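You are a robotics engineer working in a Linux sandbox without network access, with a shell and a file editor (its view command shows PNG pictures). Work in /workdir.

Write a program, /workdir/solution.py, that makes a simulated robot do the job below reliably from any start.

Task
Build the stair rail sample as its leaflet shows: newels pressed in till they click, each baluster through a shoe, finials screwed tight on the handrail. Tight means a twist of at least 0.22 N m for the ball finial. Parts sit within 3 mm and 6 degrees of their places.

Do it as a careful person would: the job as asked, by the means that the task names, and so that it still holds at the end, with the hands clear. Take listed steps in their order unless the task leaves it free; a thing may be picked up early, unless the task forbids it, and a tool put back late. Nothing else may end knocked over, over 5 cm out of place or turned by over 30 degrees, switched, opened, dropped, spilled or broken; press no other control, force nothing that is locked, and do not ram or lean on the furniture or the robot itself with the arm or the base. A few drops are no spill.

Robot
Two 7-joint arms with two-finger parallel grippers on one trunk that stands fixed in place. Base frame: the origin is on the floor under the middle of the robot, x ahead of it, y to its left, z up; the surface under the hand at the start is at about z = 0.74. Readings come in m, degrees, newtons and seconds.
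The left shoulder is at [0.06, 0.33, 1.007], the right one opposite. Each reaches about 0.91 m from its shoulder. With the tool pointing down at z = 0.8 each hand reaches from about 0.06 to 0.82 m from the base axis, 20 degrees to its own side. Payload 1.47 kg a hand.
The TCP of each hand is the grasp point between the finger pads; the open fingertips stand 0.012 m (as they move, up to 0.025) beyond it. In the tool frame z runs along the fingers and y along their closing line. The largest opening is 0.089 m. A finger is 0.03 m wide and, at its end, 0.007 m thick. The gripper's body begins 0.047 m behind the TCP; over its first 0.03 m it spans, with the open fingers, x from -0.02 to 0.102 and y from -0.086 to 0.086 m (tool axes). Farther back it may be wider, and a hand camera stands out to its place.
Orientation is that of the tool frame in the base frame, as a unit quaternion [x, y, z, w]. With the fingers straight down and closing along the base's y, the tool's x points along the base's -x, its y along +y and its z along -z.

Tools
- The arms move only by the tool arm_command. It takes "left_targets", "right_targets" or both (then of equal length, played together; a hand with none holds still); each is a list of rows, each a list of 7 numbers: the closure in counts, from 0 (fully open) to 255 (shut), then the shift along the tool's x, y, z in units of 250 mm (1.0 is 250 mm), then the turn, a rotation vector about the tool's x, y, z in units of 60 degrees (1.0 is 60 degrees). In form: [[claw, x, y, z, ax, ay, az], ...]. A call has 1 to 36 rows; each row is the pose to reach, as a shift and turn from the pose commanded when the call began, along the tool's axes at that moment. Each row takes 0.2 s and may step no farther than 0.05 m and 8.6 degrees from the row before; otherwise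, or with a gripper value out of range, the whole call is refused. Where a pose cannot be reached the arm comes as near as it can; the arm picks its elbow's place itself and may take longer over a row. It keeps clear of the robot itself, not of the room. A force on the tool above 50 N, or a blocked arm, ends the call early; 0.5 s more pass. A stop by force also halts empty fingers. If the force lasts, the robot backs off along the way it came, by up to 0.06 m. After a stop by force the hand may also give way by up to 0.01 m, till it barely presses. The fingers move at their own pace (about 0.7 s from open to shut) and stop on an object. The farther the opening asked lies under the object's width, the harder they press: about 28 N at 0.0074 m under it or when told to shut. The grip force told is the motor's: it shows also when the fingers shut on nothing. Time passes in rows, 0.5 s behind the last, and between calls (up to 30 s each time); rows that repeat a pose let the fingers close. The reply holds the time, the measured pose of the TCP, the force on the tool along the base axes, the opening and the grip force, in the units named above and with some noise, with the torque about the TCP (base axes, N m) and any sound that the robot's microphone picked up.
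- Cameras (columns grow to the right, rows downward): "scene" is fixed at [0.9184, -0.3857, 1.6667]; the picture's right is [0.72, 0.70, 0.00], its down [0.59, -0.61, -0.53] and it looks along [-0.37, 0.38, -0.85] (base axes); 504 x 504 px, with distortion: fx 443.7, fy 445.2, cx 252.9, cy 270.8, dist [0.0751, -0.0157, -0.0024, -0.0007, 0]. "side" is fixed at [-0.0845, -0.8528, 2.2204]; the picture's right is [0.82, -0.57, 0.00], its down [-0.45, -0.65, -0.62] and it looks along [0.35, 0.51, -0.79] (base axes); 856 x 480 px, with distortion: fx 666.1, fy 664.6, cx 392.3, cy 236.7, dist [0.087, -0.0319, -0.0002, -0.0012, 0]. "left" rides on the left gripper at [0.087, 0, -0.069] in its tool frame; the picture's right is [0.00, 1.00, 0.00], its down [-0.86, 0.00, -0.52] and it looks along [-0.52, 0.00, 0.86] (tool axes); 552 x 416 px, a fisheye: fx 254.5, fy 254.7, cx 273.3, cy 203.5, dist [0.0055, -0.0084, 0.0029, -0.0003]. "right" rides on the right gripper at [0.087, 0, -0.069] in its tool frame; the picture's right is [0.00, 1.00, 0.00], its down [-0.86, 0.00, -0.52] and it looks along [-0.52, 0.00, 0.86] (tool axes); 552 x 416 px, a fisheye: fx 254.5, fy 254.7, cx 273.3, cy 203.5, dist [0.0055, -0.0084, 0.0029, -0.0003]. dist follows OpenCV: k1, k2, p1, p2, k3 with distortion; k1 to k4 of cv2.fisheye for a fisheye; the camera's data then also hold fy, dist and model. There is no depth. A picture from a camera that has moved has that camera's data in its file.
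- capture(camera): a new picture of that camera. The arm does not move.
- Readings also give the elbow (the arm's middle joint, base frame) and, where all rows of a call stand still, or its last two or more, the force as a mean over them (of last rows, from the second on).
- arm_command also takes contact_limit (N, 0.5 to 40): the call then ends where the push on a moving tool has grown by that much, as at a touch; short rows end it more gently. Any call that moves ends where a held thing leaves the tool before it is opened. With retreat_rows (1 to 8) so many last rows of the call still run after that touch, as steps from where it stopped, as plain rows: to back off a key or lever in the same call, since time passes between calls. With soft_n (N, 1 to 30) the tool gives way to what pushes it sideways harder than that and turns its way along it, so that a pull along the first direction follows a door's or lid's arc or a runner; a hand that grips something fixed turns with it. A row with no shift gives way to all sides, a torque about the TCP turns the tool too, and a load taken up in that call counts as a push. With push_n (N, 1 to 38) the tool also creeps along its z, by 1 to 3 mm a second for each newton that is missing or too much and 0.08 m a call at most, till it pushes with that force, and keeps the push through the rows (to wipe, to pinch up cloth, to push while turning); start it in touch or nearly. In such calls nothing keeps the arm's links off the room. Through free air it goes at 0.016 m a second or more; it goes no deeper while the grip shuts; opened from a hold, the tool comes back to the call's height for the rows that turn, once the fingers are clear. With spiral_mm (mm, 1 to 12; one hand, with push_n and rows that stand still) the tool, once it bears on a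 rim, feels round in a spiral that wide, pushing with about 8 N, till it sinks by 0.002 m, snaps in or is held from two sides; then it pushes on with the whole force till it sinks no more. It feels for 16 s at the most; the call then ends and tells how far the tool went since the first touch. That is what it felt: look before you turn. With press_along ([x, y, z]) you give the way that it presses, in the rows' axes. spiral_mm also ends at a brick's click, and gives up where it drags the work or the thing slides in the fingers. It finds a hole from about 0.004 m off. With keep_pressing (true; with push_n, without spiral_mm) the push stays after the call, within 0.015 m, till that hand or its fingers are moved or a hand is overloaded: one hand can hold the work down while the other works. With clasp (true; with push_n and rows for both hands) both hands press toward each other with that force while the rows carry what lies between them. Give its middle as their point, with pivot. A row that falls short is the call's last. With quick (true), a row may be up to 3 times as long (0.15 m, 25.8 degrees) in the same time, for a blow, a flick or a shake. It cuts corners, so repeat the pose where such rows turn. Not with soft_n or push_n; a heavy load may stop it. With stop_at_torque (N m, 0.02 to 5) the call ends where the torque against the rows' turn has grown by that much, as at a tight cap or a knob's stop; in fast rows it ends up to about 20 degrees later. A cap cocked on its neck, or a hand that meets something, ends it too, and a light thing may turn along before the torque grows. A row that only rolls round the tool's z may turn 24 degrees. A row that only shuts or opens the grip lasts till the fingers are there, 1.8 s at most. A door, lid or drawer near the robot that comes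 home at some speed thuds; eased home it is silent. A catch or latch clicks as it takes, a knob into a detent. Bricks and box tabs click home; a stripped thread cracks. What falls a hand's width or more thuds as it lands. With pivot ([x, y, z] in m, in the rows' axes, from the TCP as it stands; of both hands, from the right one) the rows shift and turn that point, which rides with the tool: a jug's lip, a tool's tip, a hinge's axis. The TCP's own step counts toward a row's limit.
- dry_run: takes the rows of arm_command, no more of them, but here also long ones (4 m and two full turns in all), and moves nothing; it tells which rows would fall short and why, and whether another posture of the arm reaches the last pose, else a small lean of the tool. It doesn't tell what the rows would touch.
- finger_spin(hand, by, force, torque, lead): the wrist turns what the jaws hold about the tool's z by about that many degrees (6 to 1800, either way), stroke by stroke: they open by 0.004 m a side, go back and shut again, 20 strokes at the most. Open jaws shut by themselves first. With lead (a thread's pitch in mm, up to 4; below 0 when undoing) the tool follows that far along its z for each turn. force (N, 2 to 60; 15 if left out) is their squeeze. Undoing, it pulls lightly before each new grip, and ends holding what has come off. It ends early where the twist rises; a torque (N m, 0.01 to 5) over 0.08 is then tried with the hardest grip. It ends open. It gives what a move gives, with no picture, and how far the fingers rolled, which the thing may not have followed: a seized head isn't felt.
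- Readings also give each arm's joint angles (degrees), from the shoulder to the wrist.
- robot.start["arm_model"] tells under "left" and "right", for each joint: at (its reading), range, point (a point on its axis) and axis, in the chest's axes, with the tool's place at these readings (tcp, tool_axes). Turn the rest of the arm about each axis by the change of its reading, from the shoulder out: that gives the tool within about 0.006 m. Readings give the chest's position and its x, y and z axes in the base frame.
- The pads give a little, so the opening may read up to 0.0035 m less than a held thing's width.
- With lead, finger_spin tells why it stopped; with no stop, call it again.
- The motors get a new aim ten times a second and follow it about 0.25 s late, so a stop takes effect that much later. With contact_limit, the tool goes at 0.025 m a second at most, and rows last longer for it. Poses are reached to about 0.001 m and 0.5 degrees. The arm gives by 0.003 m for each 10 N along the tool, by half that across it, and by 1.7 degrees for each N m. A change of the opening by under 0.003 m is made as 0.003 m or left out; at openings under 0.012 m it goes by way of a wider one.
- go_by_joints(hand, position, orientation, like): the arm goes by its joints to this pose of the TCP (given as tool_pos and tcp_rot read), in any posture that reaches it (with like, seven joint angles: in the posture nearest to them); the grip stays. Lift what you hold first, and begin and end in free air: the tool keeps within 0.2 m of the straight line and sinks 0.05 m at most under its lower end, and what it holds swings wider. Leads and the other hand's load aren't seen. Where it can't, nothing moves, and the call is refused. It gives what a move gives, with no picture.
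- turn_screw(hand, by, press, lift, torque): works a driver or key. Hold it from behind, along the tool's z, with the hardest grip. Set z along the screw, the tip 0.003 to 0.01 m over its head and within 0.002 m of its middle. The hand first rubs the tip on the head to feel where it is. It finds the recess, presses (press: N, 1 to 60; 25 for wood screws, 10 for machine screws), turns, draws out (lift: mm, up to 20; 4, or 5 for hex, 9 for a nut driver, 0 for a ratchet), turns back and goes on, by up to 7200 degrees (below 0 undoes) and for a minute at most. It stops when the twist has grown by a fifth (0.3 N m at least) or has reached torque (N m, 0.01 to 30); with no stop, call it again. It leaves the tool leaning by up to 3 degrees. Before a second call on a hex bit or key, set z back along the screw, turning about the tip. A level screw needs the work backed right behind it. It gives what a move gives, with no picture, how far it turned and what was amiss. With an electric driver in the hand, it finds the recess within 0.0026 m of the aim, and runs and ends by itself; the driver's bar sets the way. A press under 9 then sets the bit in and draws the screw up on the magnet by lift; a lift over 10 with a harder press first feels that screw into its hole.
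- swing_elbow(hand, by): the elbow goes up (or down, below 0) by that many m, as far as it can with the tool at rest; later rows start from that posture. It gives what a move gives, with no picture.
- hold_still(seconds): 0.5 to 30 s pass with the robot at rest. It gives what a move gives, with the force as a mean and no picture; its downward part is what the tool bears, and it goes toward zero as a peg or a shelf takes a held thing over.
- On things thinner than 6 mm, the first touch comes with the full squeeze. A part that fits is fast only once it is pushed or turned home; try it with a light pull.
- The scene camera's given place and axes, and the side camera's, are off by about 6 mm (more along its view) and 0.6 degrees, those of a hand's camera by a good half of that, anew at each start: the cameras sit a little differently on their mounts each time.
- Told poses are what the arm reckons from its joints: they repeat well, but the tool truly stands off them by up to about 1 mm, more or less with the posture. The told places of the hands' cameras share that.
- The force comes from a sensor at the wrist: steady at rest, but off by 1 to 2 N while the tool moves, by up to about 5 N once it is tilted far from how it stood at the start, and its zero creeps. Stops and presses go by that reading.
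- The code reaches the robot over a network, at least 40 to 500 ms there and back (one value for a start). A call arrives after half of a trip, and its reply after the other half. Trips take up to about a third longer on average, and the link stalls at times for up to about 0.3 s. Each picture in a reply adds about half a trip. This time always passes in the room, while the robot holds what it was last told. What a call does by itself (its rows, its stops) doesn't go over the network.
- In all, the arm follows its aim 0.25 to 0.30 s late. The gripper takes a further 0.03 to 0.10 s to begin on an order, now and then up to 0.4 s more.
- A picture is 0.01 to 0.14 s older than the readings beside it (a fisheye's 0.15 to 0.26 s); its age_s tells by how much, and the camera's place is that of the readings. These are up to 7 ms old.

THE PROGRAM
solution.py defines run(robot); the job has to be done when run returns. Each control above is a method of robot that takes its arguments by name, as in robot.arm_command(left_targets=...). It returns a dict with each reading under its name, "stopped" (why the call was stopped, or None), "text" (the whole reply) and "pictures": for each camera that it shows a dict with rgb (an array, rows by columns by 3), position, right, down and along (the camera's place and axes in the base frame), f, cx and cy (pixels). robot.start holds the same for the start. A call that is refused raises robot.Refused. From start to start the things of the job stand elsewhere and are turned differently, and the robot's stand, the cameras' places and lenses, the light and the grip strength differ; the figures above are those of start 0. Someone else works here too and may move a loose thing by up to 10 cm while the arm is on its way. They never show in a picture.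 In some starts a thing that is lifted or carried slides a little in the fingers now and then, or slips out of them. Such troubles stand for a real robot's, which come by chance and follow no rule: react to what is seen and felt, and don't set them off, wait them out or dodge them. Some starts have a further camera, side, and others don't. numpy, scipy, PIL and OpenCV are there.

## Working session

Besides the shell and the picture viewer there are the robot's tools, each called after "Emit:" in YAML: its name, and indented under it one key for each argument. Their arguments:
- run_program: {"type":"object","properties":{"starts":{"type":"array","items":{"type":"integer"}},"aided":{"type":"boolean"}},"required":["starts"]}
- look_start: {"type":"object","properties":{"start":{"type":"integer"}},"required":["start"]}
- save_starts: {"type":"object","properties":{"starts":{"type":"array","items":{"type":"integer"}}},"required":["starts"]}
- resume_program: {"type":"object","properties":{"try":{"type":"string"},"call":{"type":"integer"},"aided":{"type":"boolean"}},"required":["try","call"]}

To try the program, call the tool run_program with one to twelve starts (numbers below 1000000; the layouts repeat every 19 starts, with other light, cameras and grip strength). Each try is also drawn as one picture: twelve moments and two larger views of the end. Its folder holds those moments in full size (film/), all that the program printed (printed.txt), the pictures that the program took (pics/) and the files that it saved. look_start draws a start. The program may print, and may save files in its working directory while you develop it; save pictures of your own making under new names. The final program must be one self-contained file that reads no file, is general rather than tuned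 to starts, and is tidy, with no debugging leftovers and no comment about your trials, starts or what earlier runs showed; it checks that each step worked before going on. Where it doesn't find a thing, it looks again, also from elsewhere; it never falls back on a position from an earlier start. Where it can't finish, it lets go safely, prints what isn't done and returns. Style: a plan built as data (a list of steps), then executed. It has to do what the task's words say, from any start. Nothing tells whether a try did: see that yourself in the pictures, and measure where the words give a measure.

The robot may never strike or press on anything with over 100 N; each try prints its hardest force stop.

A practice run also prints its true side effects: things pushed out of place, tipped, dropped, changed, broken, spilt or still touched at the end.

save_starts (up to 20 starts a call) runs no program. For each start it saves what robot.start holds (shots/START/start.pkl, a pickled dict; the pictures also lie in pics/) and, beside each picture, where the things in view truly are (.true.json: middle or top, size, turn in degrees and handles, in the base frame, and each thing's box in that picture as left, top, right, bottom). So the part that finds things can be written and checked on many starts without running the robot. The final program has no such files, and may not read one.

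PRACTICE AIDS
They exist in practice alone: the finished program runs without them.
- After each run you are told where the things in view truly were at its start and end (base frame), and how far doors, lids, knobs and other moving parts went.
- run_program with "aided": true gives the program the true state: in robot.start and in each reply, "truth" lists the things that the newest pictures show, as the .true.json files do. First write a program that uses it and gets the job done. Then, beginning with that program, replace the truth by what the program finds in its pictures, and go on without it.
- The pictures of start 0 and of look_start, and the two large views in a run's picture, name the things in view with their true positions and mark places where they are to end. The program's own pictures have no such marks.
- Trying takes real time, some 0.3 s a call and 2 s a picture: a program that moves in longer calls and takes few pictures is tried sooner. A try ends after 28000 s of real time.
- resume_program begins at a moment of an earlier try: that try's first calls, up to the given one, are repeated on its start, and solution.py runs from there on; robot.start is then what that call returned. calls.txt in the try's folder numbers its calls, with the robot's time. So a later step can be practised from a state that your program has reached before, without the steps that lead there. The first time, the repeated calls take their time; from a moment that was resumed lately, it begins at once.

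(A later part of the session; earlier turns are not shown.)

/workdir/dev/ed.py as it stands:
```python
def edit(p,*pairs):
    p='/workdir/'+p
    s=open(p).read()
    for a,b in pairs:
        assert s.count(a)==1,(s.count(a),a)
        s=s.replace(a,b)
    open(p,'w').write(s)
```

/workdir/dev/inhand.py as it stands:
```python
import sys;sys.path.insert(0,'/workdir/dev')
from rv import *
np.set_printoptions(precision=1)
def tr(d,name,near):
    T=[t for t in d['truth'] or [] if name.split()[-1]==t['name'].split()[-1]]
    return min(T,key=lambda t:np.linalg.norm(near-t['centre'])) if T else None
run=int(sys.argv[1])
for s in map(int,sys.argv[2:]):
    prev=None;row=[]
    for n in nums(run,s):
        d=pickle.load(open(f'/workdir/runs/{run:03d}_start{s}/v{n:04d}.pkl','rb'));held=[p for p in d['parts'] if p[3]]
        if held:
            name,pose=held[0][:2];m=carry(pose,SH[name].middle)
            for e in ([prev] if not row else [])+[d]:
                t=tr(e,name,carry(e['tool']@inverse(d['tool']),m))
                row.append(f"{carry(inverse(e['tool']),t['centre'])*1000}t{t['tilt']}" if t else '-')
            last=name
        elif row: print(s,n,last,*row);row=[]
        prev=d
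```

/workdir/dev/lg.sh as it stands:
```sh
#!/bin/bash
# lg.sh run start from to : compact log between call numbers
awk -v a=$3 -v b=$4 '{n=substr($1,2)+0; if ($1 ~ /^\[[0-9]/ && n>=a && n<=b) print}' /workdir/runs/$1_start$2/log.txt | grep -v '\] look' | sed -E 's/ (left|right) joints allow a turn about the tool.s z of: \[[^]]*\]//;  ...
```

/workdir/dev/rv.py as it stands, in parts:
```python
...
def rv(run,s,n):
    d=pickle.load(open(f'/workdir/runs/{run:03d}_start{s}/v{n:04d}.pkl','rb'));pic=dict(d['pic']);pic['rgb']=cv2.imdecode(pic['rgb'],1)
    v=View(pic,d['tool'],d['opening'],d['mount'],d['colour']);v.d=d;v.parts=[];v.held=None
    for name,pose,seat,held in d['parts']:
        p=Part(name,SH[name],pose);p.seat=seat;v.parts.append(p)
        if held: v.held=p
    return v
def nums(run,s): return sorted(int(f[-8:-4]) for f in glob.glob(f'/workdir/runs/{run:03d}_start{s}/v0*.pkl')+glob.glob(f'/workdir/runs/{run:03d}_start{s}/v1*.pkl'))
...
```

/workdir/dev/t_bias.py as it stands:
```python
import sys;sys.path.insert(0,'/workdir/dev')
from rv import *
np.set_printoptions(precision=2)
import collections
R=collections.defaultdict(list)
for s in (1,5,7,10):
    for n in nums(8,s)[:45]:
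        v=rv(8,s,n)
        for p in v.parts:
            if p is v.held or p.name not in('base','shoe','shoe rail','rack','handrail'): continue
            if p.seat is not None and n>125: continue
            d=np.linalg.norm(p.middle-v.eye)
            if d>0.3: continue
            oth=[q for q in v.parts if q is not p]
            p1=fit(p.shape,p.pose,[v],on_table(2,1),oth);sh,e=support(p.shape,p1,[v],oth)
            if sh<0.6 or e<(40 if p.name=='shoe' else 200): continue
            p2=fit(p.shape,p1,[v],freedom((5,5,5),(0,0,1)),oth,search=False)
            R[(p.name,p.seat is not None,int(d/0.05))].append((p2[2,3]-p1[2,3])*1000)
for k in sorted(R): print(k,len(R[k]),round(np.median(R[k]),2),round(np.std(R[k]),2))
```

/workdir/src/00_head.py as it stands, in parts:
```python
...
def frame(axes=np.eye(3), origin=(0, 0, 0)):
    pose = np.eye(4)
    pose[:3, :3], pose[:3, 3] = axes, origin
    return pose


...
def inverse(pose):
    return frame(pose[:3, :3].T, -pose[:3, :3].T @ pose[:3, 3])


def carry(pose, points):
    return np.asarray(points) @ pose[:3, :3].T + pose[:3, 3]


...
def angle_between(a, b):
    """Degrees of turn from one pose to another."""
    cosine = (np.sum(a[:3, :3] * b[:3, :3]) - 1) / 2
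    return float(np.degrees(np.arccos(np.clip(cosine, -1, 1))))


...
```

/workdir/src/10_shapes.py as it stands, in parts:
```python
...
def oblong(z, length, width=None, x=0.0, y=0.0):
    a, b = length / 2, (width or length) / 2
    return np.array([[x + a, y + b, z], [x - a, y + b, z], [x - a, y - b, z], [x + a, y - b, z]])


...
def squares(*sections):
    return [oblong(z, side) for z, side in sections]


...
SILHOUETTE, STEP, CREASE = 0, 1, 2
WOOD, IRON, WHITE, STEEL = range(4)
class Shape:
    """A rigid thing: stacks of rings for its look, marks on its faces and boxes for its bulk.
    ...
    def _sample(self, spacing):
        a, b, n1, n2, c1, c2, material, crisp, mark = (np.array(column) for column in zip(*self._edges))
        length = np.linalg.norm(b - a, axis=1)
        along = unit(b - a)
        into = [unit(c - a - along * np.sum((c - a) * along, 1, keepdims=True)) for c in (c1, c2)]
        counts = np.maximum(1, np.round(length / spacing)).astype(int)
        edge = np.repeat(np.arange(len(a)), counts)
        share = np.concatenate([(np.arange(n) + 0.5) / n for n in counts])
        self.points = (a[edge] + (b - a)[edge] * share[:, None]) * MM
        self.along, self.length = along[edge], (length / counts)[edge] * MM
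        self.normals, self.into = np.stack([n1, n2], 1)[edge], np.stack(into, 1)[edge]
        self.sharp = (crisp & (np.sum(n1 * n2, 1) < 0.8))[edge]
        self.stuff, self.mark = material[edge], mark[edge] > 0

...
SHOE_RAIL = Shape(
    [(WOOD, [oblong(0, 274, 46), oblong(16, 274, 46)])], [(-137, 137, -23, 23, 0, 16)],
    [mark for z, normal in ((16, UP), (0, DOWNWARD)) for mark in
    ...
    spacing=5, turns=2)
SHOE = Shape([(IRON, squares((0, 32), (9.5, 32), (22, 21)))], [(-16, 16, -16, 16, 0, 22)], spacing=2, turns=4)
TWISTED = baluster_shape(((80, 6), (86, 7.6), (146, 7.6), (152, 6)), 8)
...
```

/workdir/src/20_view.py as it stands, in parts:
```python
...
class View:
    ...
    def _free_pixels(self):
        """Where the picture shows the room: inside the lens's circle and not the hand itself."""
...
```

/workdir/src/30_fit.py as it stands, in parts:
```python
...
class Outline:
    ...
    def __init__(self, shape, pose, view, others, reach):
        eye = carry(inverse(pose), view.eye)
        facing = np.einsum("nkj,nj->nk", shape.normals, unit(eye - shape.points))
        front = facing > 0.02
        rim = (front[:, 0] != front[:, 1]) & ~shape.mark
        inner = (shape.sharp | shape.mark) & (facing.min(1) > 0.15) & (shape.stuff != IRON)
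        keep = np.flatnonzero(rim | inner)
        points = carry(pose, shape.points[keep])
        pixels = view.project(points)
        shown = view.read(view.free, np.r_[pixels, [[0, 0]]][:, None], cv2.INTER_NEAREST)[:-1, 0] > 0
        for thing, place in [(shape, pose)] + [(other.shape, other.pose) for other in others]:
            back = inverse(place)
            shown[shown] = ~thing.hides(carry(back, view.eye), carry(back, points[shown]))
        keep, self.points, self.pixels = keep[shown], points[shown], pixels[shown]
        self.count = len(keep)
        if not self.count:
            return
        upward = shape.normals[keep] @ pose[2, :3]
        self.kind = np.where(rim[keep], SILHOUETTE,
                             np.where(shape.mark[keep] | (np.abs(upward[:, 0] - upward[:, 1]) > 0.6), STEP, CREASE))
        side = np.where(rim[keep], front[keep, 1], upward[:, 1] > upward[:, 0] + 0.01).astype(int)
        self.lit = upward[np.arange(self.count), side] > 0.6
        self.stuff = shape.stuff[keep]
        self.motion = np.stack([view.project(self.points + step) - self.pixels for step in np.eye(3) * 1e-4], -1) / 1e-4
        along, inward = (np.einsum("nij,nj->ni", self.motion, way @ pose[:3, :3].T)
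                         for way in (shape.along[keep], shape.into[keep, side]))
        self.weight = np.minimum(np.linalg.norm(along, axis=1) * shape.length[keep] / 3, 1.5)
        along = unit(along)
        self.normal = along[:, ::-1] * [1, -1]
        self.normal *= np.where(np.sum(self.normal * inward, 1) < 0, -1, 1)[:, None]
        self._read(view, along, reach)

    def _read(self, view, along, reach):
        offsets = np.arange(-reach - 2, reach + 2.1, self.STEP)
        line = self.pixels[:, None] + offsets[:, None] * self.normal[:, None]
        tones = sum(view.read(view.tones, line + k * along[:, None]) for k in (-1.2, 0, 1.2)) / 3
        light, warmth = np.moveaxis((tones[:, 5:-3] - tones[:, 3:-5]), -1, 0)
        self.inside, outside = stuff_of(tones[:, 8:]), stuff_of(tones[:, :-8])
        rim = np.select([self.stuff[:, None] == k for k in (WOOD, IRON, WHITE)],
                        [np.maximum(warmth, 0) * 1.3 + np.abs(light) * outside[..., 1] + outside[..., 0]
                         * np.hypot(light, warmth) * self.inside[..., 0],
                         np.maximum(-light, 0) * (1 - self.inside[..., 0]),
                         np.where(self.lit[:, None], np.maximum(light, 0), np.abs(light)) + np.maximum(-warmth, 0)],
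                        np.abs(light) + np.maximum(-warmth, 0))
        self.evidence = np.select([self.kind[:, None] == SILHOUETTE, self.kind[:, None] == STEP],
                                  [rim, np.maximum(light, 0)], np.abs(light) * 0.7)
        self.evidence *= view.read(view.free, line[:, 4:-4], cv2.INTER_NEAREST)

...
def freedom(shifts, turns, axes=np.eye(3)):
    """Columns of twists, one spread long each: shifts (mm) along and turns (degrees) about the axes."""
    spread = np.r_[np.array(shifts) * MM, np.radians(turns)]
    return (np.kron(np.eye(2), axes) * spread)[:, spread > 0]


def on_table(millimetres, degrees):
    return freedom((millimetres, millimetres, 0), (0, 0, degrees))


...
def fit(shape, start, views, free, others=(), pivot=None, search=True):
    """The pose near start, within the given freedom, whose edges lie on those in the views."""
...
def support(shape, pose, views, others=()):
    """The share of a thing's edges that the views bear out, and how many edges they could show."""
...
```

View /workdir/v/a.png

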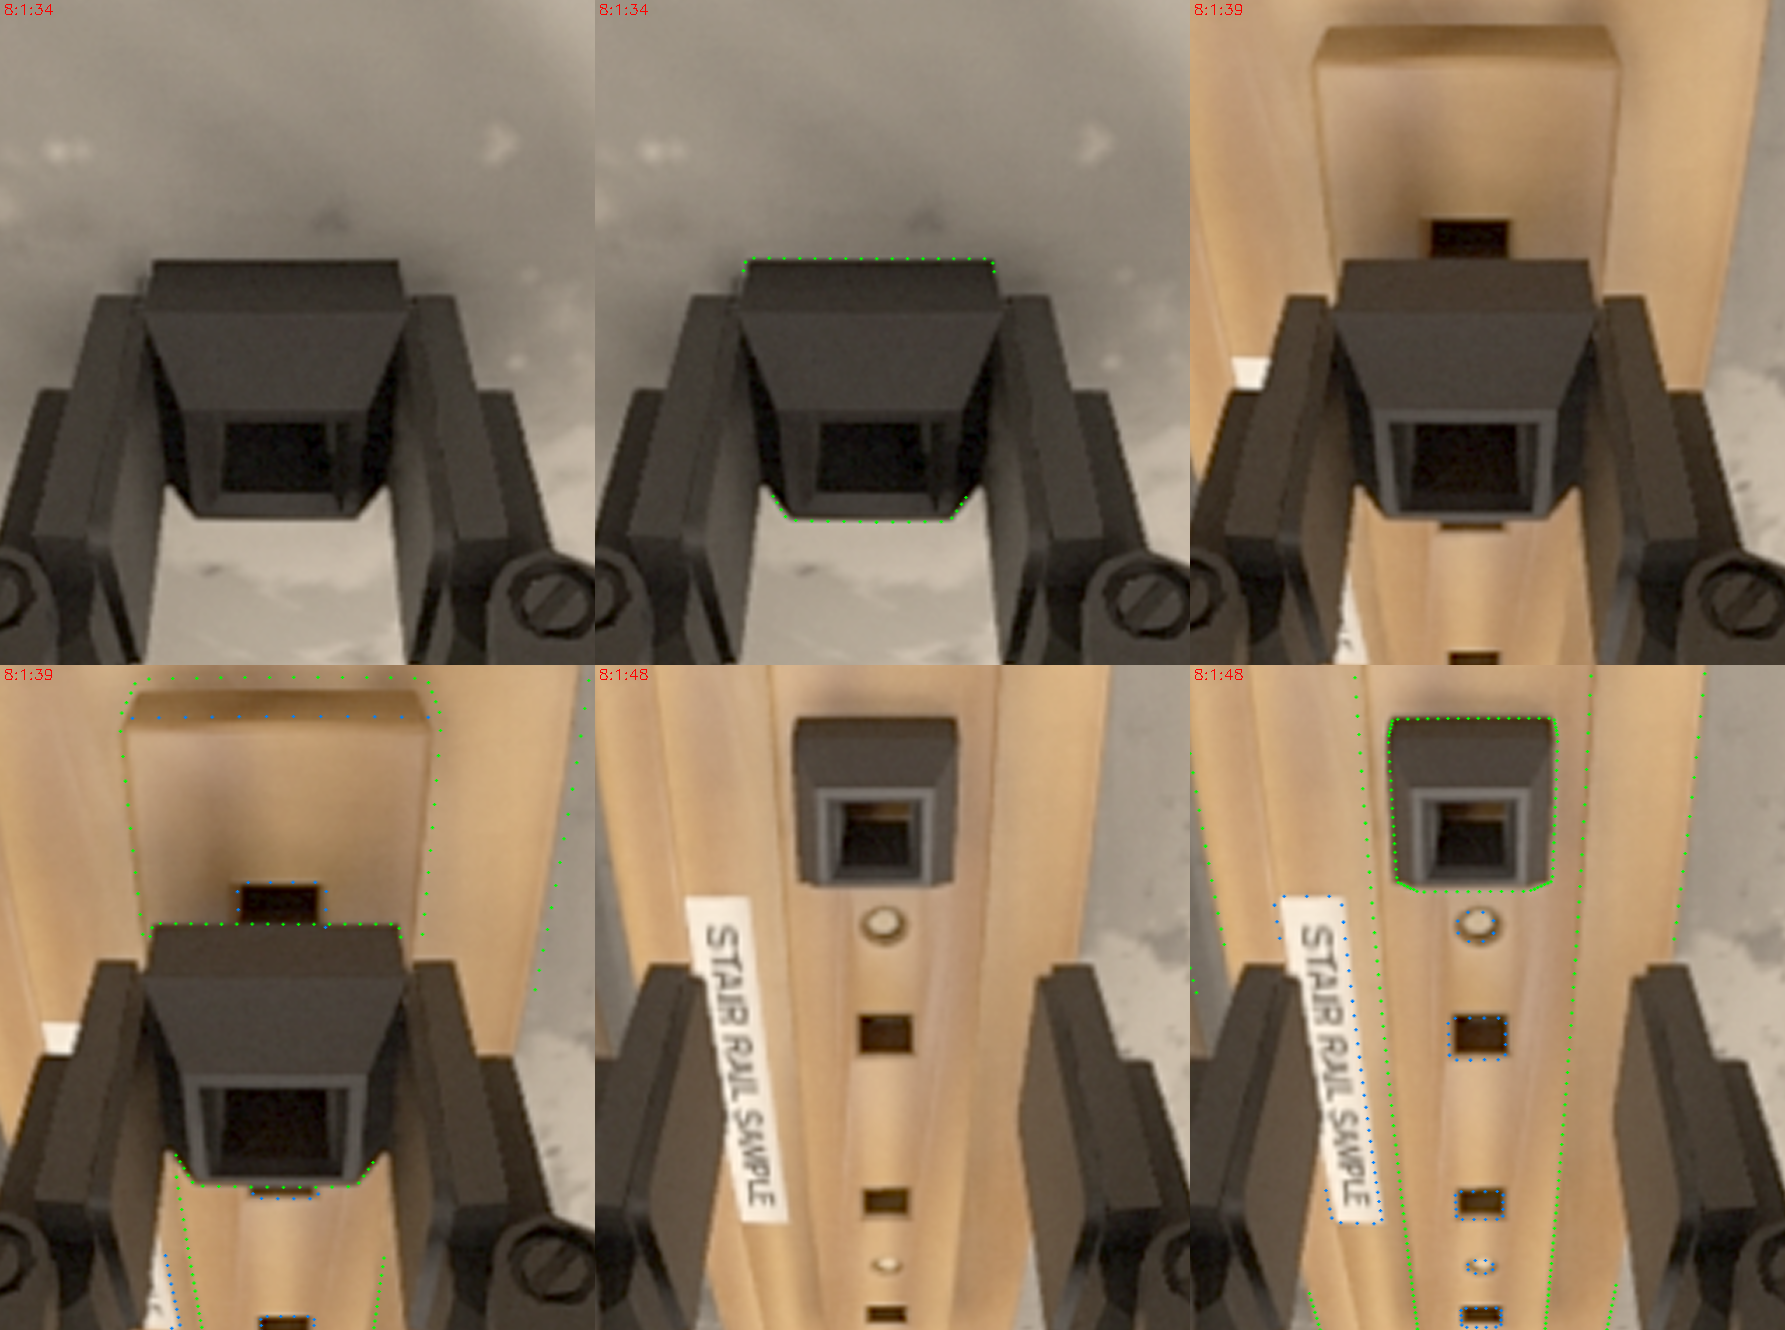

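```bash
cd /workdir
python3 - <<'EOF'
import sys;sys.path.insert(0,'/workdir/dev')
from ed import edit
edit('src/10_shapes.py',('[(WOOD, [oblong(0, 274, 46), oblong(16, 274, 46)])]','[(WOOD, [oblong(0, 273.4, 45.5), oblong(15.6, 273.4, 45.5)])]'),
('''SHOE = Shape([(IRON, squares((0, 32), (9.5, 32), (22, 21)))], [(-16, 16, -16, 16, 0, 22)], spacing=2, turns=4)''',
'''SHOE = Shape([(IRON, squares((0, 32), (9.5, 32), (22, 21)))], [(-16, 16, -16, 16, 0, 22)], spacing=2, turns=4)'''))
edit('src/30_fit.py',('''        inner = (shape.sharp | shape.mark) & (facing.min(1) > 0.15) & (shape.stuff != IRON)
''','''        plain = (shape.stuff != IRON) | (np.linalg.norm(eye - shape.points, axis=1) < 0.15)
        inner = (shape.sharp | shape.mark) & (facing.min(1) > 0.15) & plain
'''),
('''        self.kind = np.where(rim[keep], SILHOUETTE,
                             np.where(shape.mark[keep] | (np.abs(upward[:, 0] - upward[:, 1]) > 0.6), STEP, CREASE))
''','''        self.stuff = shape.stuff[keep]
        stepped = (shape.mark[keep] | (np.abs(upward[:, 0] - upward[:, 1]) > 0.6)) & (self.stuff != IRON)
        self.kind = np.where(rim[keep], SILHOUETTE, np.where(stepped, STEP, CREASE))
'''),
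('''        self.stuff = shape.stuff[keep]
        self.motion''','''        self.motion'''),
('''        self.evidence = np.select([self.kind[:, None] == SILHOUETTE, self.kind[:, None] == STEP],
                                  [rim, np.maximum(light, 0)], np.abs(light) * 0.7)''',
'''        self.evidence = np.select([self.kind[:, None] == SILHOUETTE, self.kind[:, None] == STEP],
                                  [rim, np.maximum(light, 0)], np.abs(light) * (0.7 + 1.5 * self.inside[..., 1]))'''))
edit('src/10_shapes.py',('(np.sum(n1 * n2, 1) < 0.8)','(np.sum(n1 * n2, 1) < 0.93)'))
EOF
grep -n "0.93" src/10_shapes.py; cat > dev/t_grip.py <<'EOF'
import sys;sys.path.insert(0,'/workdir/dev')
from rv import *
np.set_printoptions(precision=1)
CAMERA=frame(Rotation.from_euler('xyz',(-31.13,0,90),degrees=True).as_matrix(),(0.08665,0,-0.0693))
def fixed(run,s,n):
    v=rv(run,s,n);v.tool=v.told@inverse(CAMERA);v.free=v._free_pixels();return v
for s in map(int,sys.argv[1:]):
    prev=None;grip=None
    for n in nums(8,s):
        v=fixed(8,s,n)
        if v.held and grip is None:
            k=v.parts.index(v.held);p=prev.parts[k];oth=[q for q in prev.parts if q is not p]
            pose=fit(p.shape,p.pose,[prev],on_table(1.5,2),oth,search=False);grip=inverse(prev.tool)@pose
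            out=[p.name,carry(grip,p.shape.middle)*1000,round(support(p.shape,pose,[prev],oth)[0],2)]
        if v.held:
            p=v.held;oth=[q for q in v.parts if q is not p];ax=v.tool[:3,:3];pv=carry(v.tool,(0,0,0.01));p0=v.tool@grip
            for fr,se in ((freedom((0.7,0.3,0.7),(0.3,0.5,0.3),ax),False),(freedom((4,0.3,4),(0.3,5,0.3),ax),True)):
                p1=fit(p.shape,p0,[v],fr,oth,pv,se);out+=['|',(p1[:3,3]-p0[:3,3])@ax*1000,round(angle_between(p1,p0),1),round(support(p.shape,p1,[v],oth)[0],2)]
        elif grip is not None: print(s,n,*out);grip=None
        prev=v
EOF
export OMP_NUM_THREADS=1; python3 dev/t_grip.py 1 5 | sed -E 's/  +/ /g; s/\[ /[/g'; python3 dev/t_bias.py | grep shoe
```

```text
110:        self.sharp = (crisp & (np.sum(n1 * n2, 1) < 0.93))[edge]
1 24 shoe rail [-0.4 0.7 20. ] 0.63 | [-0.6 -0. 0.7] 0.1 0.72 | [-0.6 -0. 0.8] 0.1 0.72 | [-0.6 0. 0.7] 0.1 0.71 | [-0.6 -0. 0.8] 0.1 0.72
1 48 shoe [0.5 0.9 16.8] 0.58 | [-0.2 0. 0.1] 0.2 0.5 | [0.9 -0. -0.5] 4.2 0.52 | [-0.3 -0. 0.2] 0.2 0.5 | [1. -0. -0.4] 4.5 0.53
1 72 shoe [0.7 0.9 16.2] 0.65 | [-0.1 -0. 0.2] 0.2 0.47 | [0.7 0. -0. ] 3.9 0.43 | [-0. 0. 0.1] 0.1 0.46 | [0.8 0.1 -0.2] 3.9 0.41
1 99 shoe [-1.7 0.7 17.4] 0.61 | [-0. 0. 0.1] 0.0 0.45 | [-0. 0. 0.1] 0.1 0.45 | [0. 0. -0.] 0.1 0.43 | [0.1 0. -0.1] 0.2 0.43
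1 123 shoe [1.4 0.9 17.8] 0.55 | [-0.3 0. 0.2] 0.2 0.39 | [-0.5 -0. 0.6] 0.7 0.4 | [-0.4 -0. 0.3] 0.2 0.42 | [-0.7 -0. 0.7] 0.7 0.43
1 148 twisted baluster [-11.7 -0.2 84.9] 0.29 | [0.8 0.1 0. ] 0.3 0.28 | [14.4 0.1 5.6] 5.8 0.28 | [0.4 -0. 0.1] 0.1 0.28 | [8.1 -0. 4.7] 3.6 0.3
1 170 knuckle baluster [1.3 0.4 87.9] 0.22 | [-0.2 -0.1 -0.6] 0.2 0.22 | [16.3 0.8 0.4] 7.0 0.23 | [2.3 0.2 -0.7] 0.6 0.22 | [15.9 0.8 -4.6] 6.9 0.25
1 192 knuckle baluster [0.7 0.4 87.7] 0.17 | [0.2 -0.1 -0.5] 0.1 0.22 | [18.4 -0.7 5.2] 4.1 0.15 | [0.3 -0.1 -0.5] 0.1 0.22 | [20.1 0.6 1.5] 9.0 0.2
1 215 twisted baluster [1.1 -0.1 87.7] 0.36 | [-0.1 -0. -0.2] 0.0 0.32 | [16.4 -0. 2.8] 7.1 0.3 | [-2. -0. -0.2] 0.6 0.36 | [-2.1 -0. -2.3] 1.4 0.37
1 240 white newel [40.7 1. 18.7] 0.65 | [0. -0. -0.1] 0.0 0.54 | [0. -0. -0.1] 0.1 0.54 | [0. -0.1 -0. ] 0.0 0.55 | [0. -0.1 -0. ] 0.0 0.55
1 268 oak newel [24.8 0.2 48. ] 0.44 | [-0.3 -0.4 -0.1] 0.4 0.43 | [-0.4 -0.4 -0.1] 0.5 0.43 | [-0.3 -0.4 -0. ] 0.4 0.44 | [-0.4 -0.4 -0.1] 0.5 0.44
5 25 shoe rail [0.5 0.5 19.5] 0.67 | [-0.2 -0.1 0.6] 0.1 0.68 | [-0.2 -0.1 0.6] 0.1 0.68 | [-0.2 -0.1 0.7] 0.1 0.67 | [-0.2 -0.1 0.7] 0.1 0.67
5 49 shoe [0.8 0.4 15.5] 0.54 | [-0.1 0. -0. ] 0.1 0.42 | [-0.1 0. 0. ] 0.1 0.43 | [-0.1 0. -0. ] 0.0 0.42 | [-0.1 0. -0. ] 0.1 0.42
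5 74 shoe [-1.7 0.4 17.3] 0.58 | [0.1 0. -0.2] 0.3 0.55 | [0.4 0.1 -0.4] 0.6 0.55 | [0.1 0. -0.2] 0.2 0.52 | [0.5 0. -0.5] 0.5 0.52
5 99 shoe [-0.6 0.3 16.4] 0.63 | [0.2 0. -0.1] 0.1 0.54 | [0.6 0.1 -0.4] 0.3 0.54 | [0.2 0.1 -0.1] 0.2 0.5 | [0.3 0.1 -0.2] 0.6 0.49
5 124 shoe [-0.9 0.4 17.9] 0.61 | [0.3 -0. -0.2] 0.2 0.68 | [0.6 0. -0.5] 0.5 0.68 | [0.2 -0. -0.3] 0.0 0.59 | [0.6 -0. -0.6] 0.1 0.59
5 149 twisted baluster [0.9 -0.6 87.6] 0.32 | [0.7 0.4 -0.2] 0.3 0.34 | [17.4 -0.1 2.8] 6.8 0.35 | [0.5 0.4 -0.2] 0.2 0.34 | [24. -0.4 2.7] 9.2 0.36
5 171 knuckle baluster [7.5 0.5 84.5] 0.25 | [1.1 -0. -0.8] 0.3 0.29 | [6.5 -0.2 0.6] 3.1 0.3 | [0.4 -0.1 -0.6] 0.1 0.28 | [25.6 0.1 -5.9] 12.0 0.31
5 194 knuckle baluster [30.8 0.4 77.7] 0.4 | [2.9 -0.2 -1.1] 0.8 0.31 | [21.5 -2.2 -12.3] 7.4 0.25 | [2.2 -0. -0.8] 0.4 0.26 | [10.3 -0.6 -5.2] 2.8 0.28
5 216 twisted baluster [30.4 0.1 78.1] 0.43 | [-0.8 0.2 0.3] 0.3 0.33 | [9.1 -0.3 -4.2] 4.7 0.41 | [-1.8 0.2 0.9] 0.6 0.51 | [-2. 0.2 1. ] 0.6 0.5
5 241 white newel [34. 0.5 12.9] 0.66 | [-0. -0.1 -0. ] 0.2 0.58 | [-0. -0.1 0.1] 0.2 0.57 | [-0. -0.1 -0. ] 0.1 0.58 | [-0.1 -0.1 0. ] 0.2 0.57
5 265 oak newel [-38.7 0.4 38.9] 0.36 | [0.5 -0.2 0.4] 0.2 0.55 | [0.6 -0.2 0.5] 0.2 0.55 | [0.5 -0.3 0.4] 0.2 0.55 | [0.5 -0.3 0.4] 0.2 0.55
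('shoe', False, 2) 12 0.36 0.56
('shoe', False, 3) 20 0.25 0.44
('shoe', False, 4) 3 -0.15 0.4
('shoe', False, 5) 2 0.11 0.26
('shoe', True, 2) 2 0.78 0.0
('shoe', True, 3) 32 -0.77 0.41
('shoe', True, 4) 5 -0.75 0.22
('shoe', True, 5) 1 -1.14 0.0
('shoe rail', False, 2) 1 -0.69 0.0
('shoe rail', False, 3) 4 -0.58 0.22
('shoe rail', True, 3) 5 -0.7 0.18
('shoe rail', True, 4) 2 -0.09 0.07
('shoe rail', True, 5) 2 -0.94 0.15
```

```bash
cd /workdir; ls; wc -l src/*.py
```

```text
build.py
dev
mont.py
pics
runs
shots
solution.py
src
start0
sv
tr.py
up.py
v
  112 src/00_head.py
  223 src/10_shapes.py
  155 src/20_view.py
  171 src/30_fit.py
  172 src/35_find.py
   95 src/40_chain.py
   85 src/45_arm.py
  167 src/50_plan.py
   93 src/60_hand.py
  136 src/70_work.py
 1409 total
```

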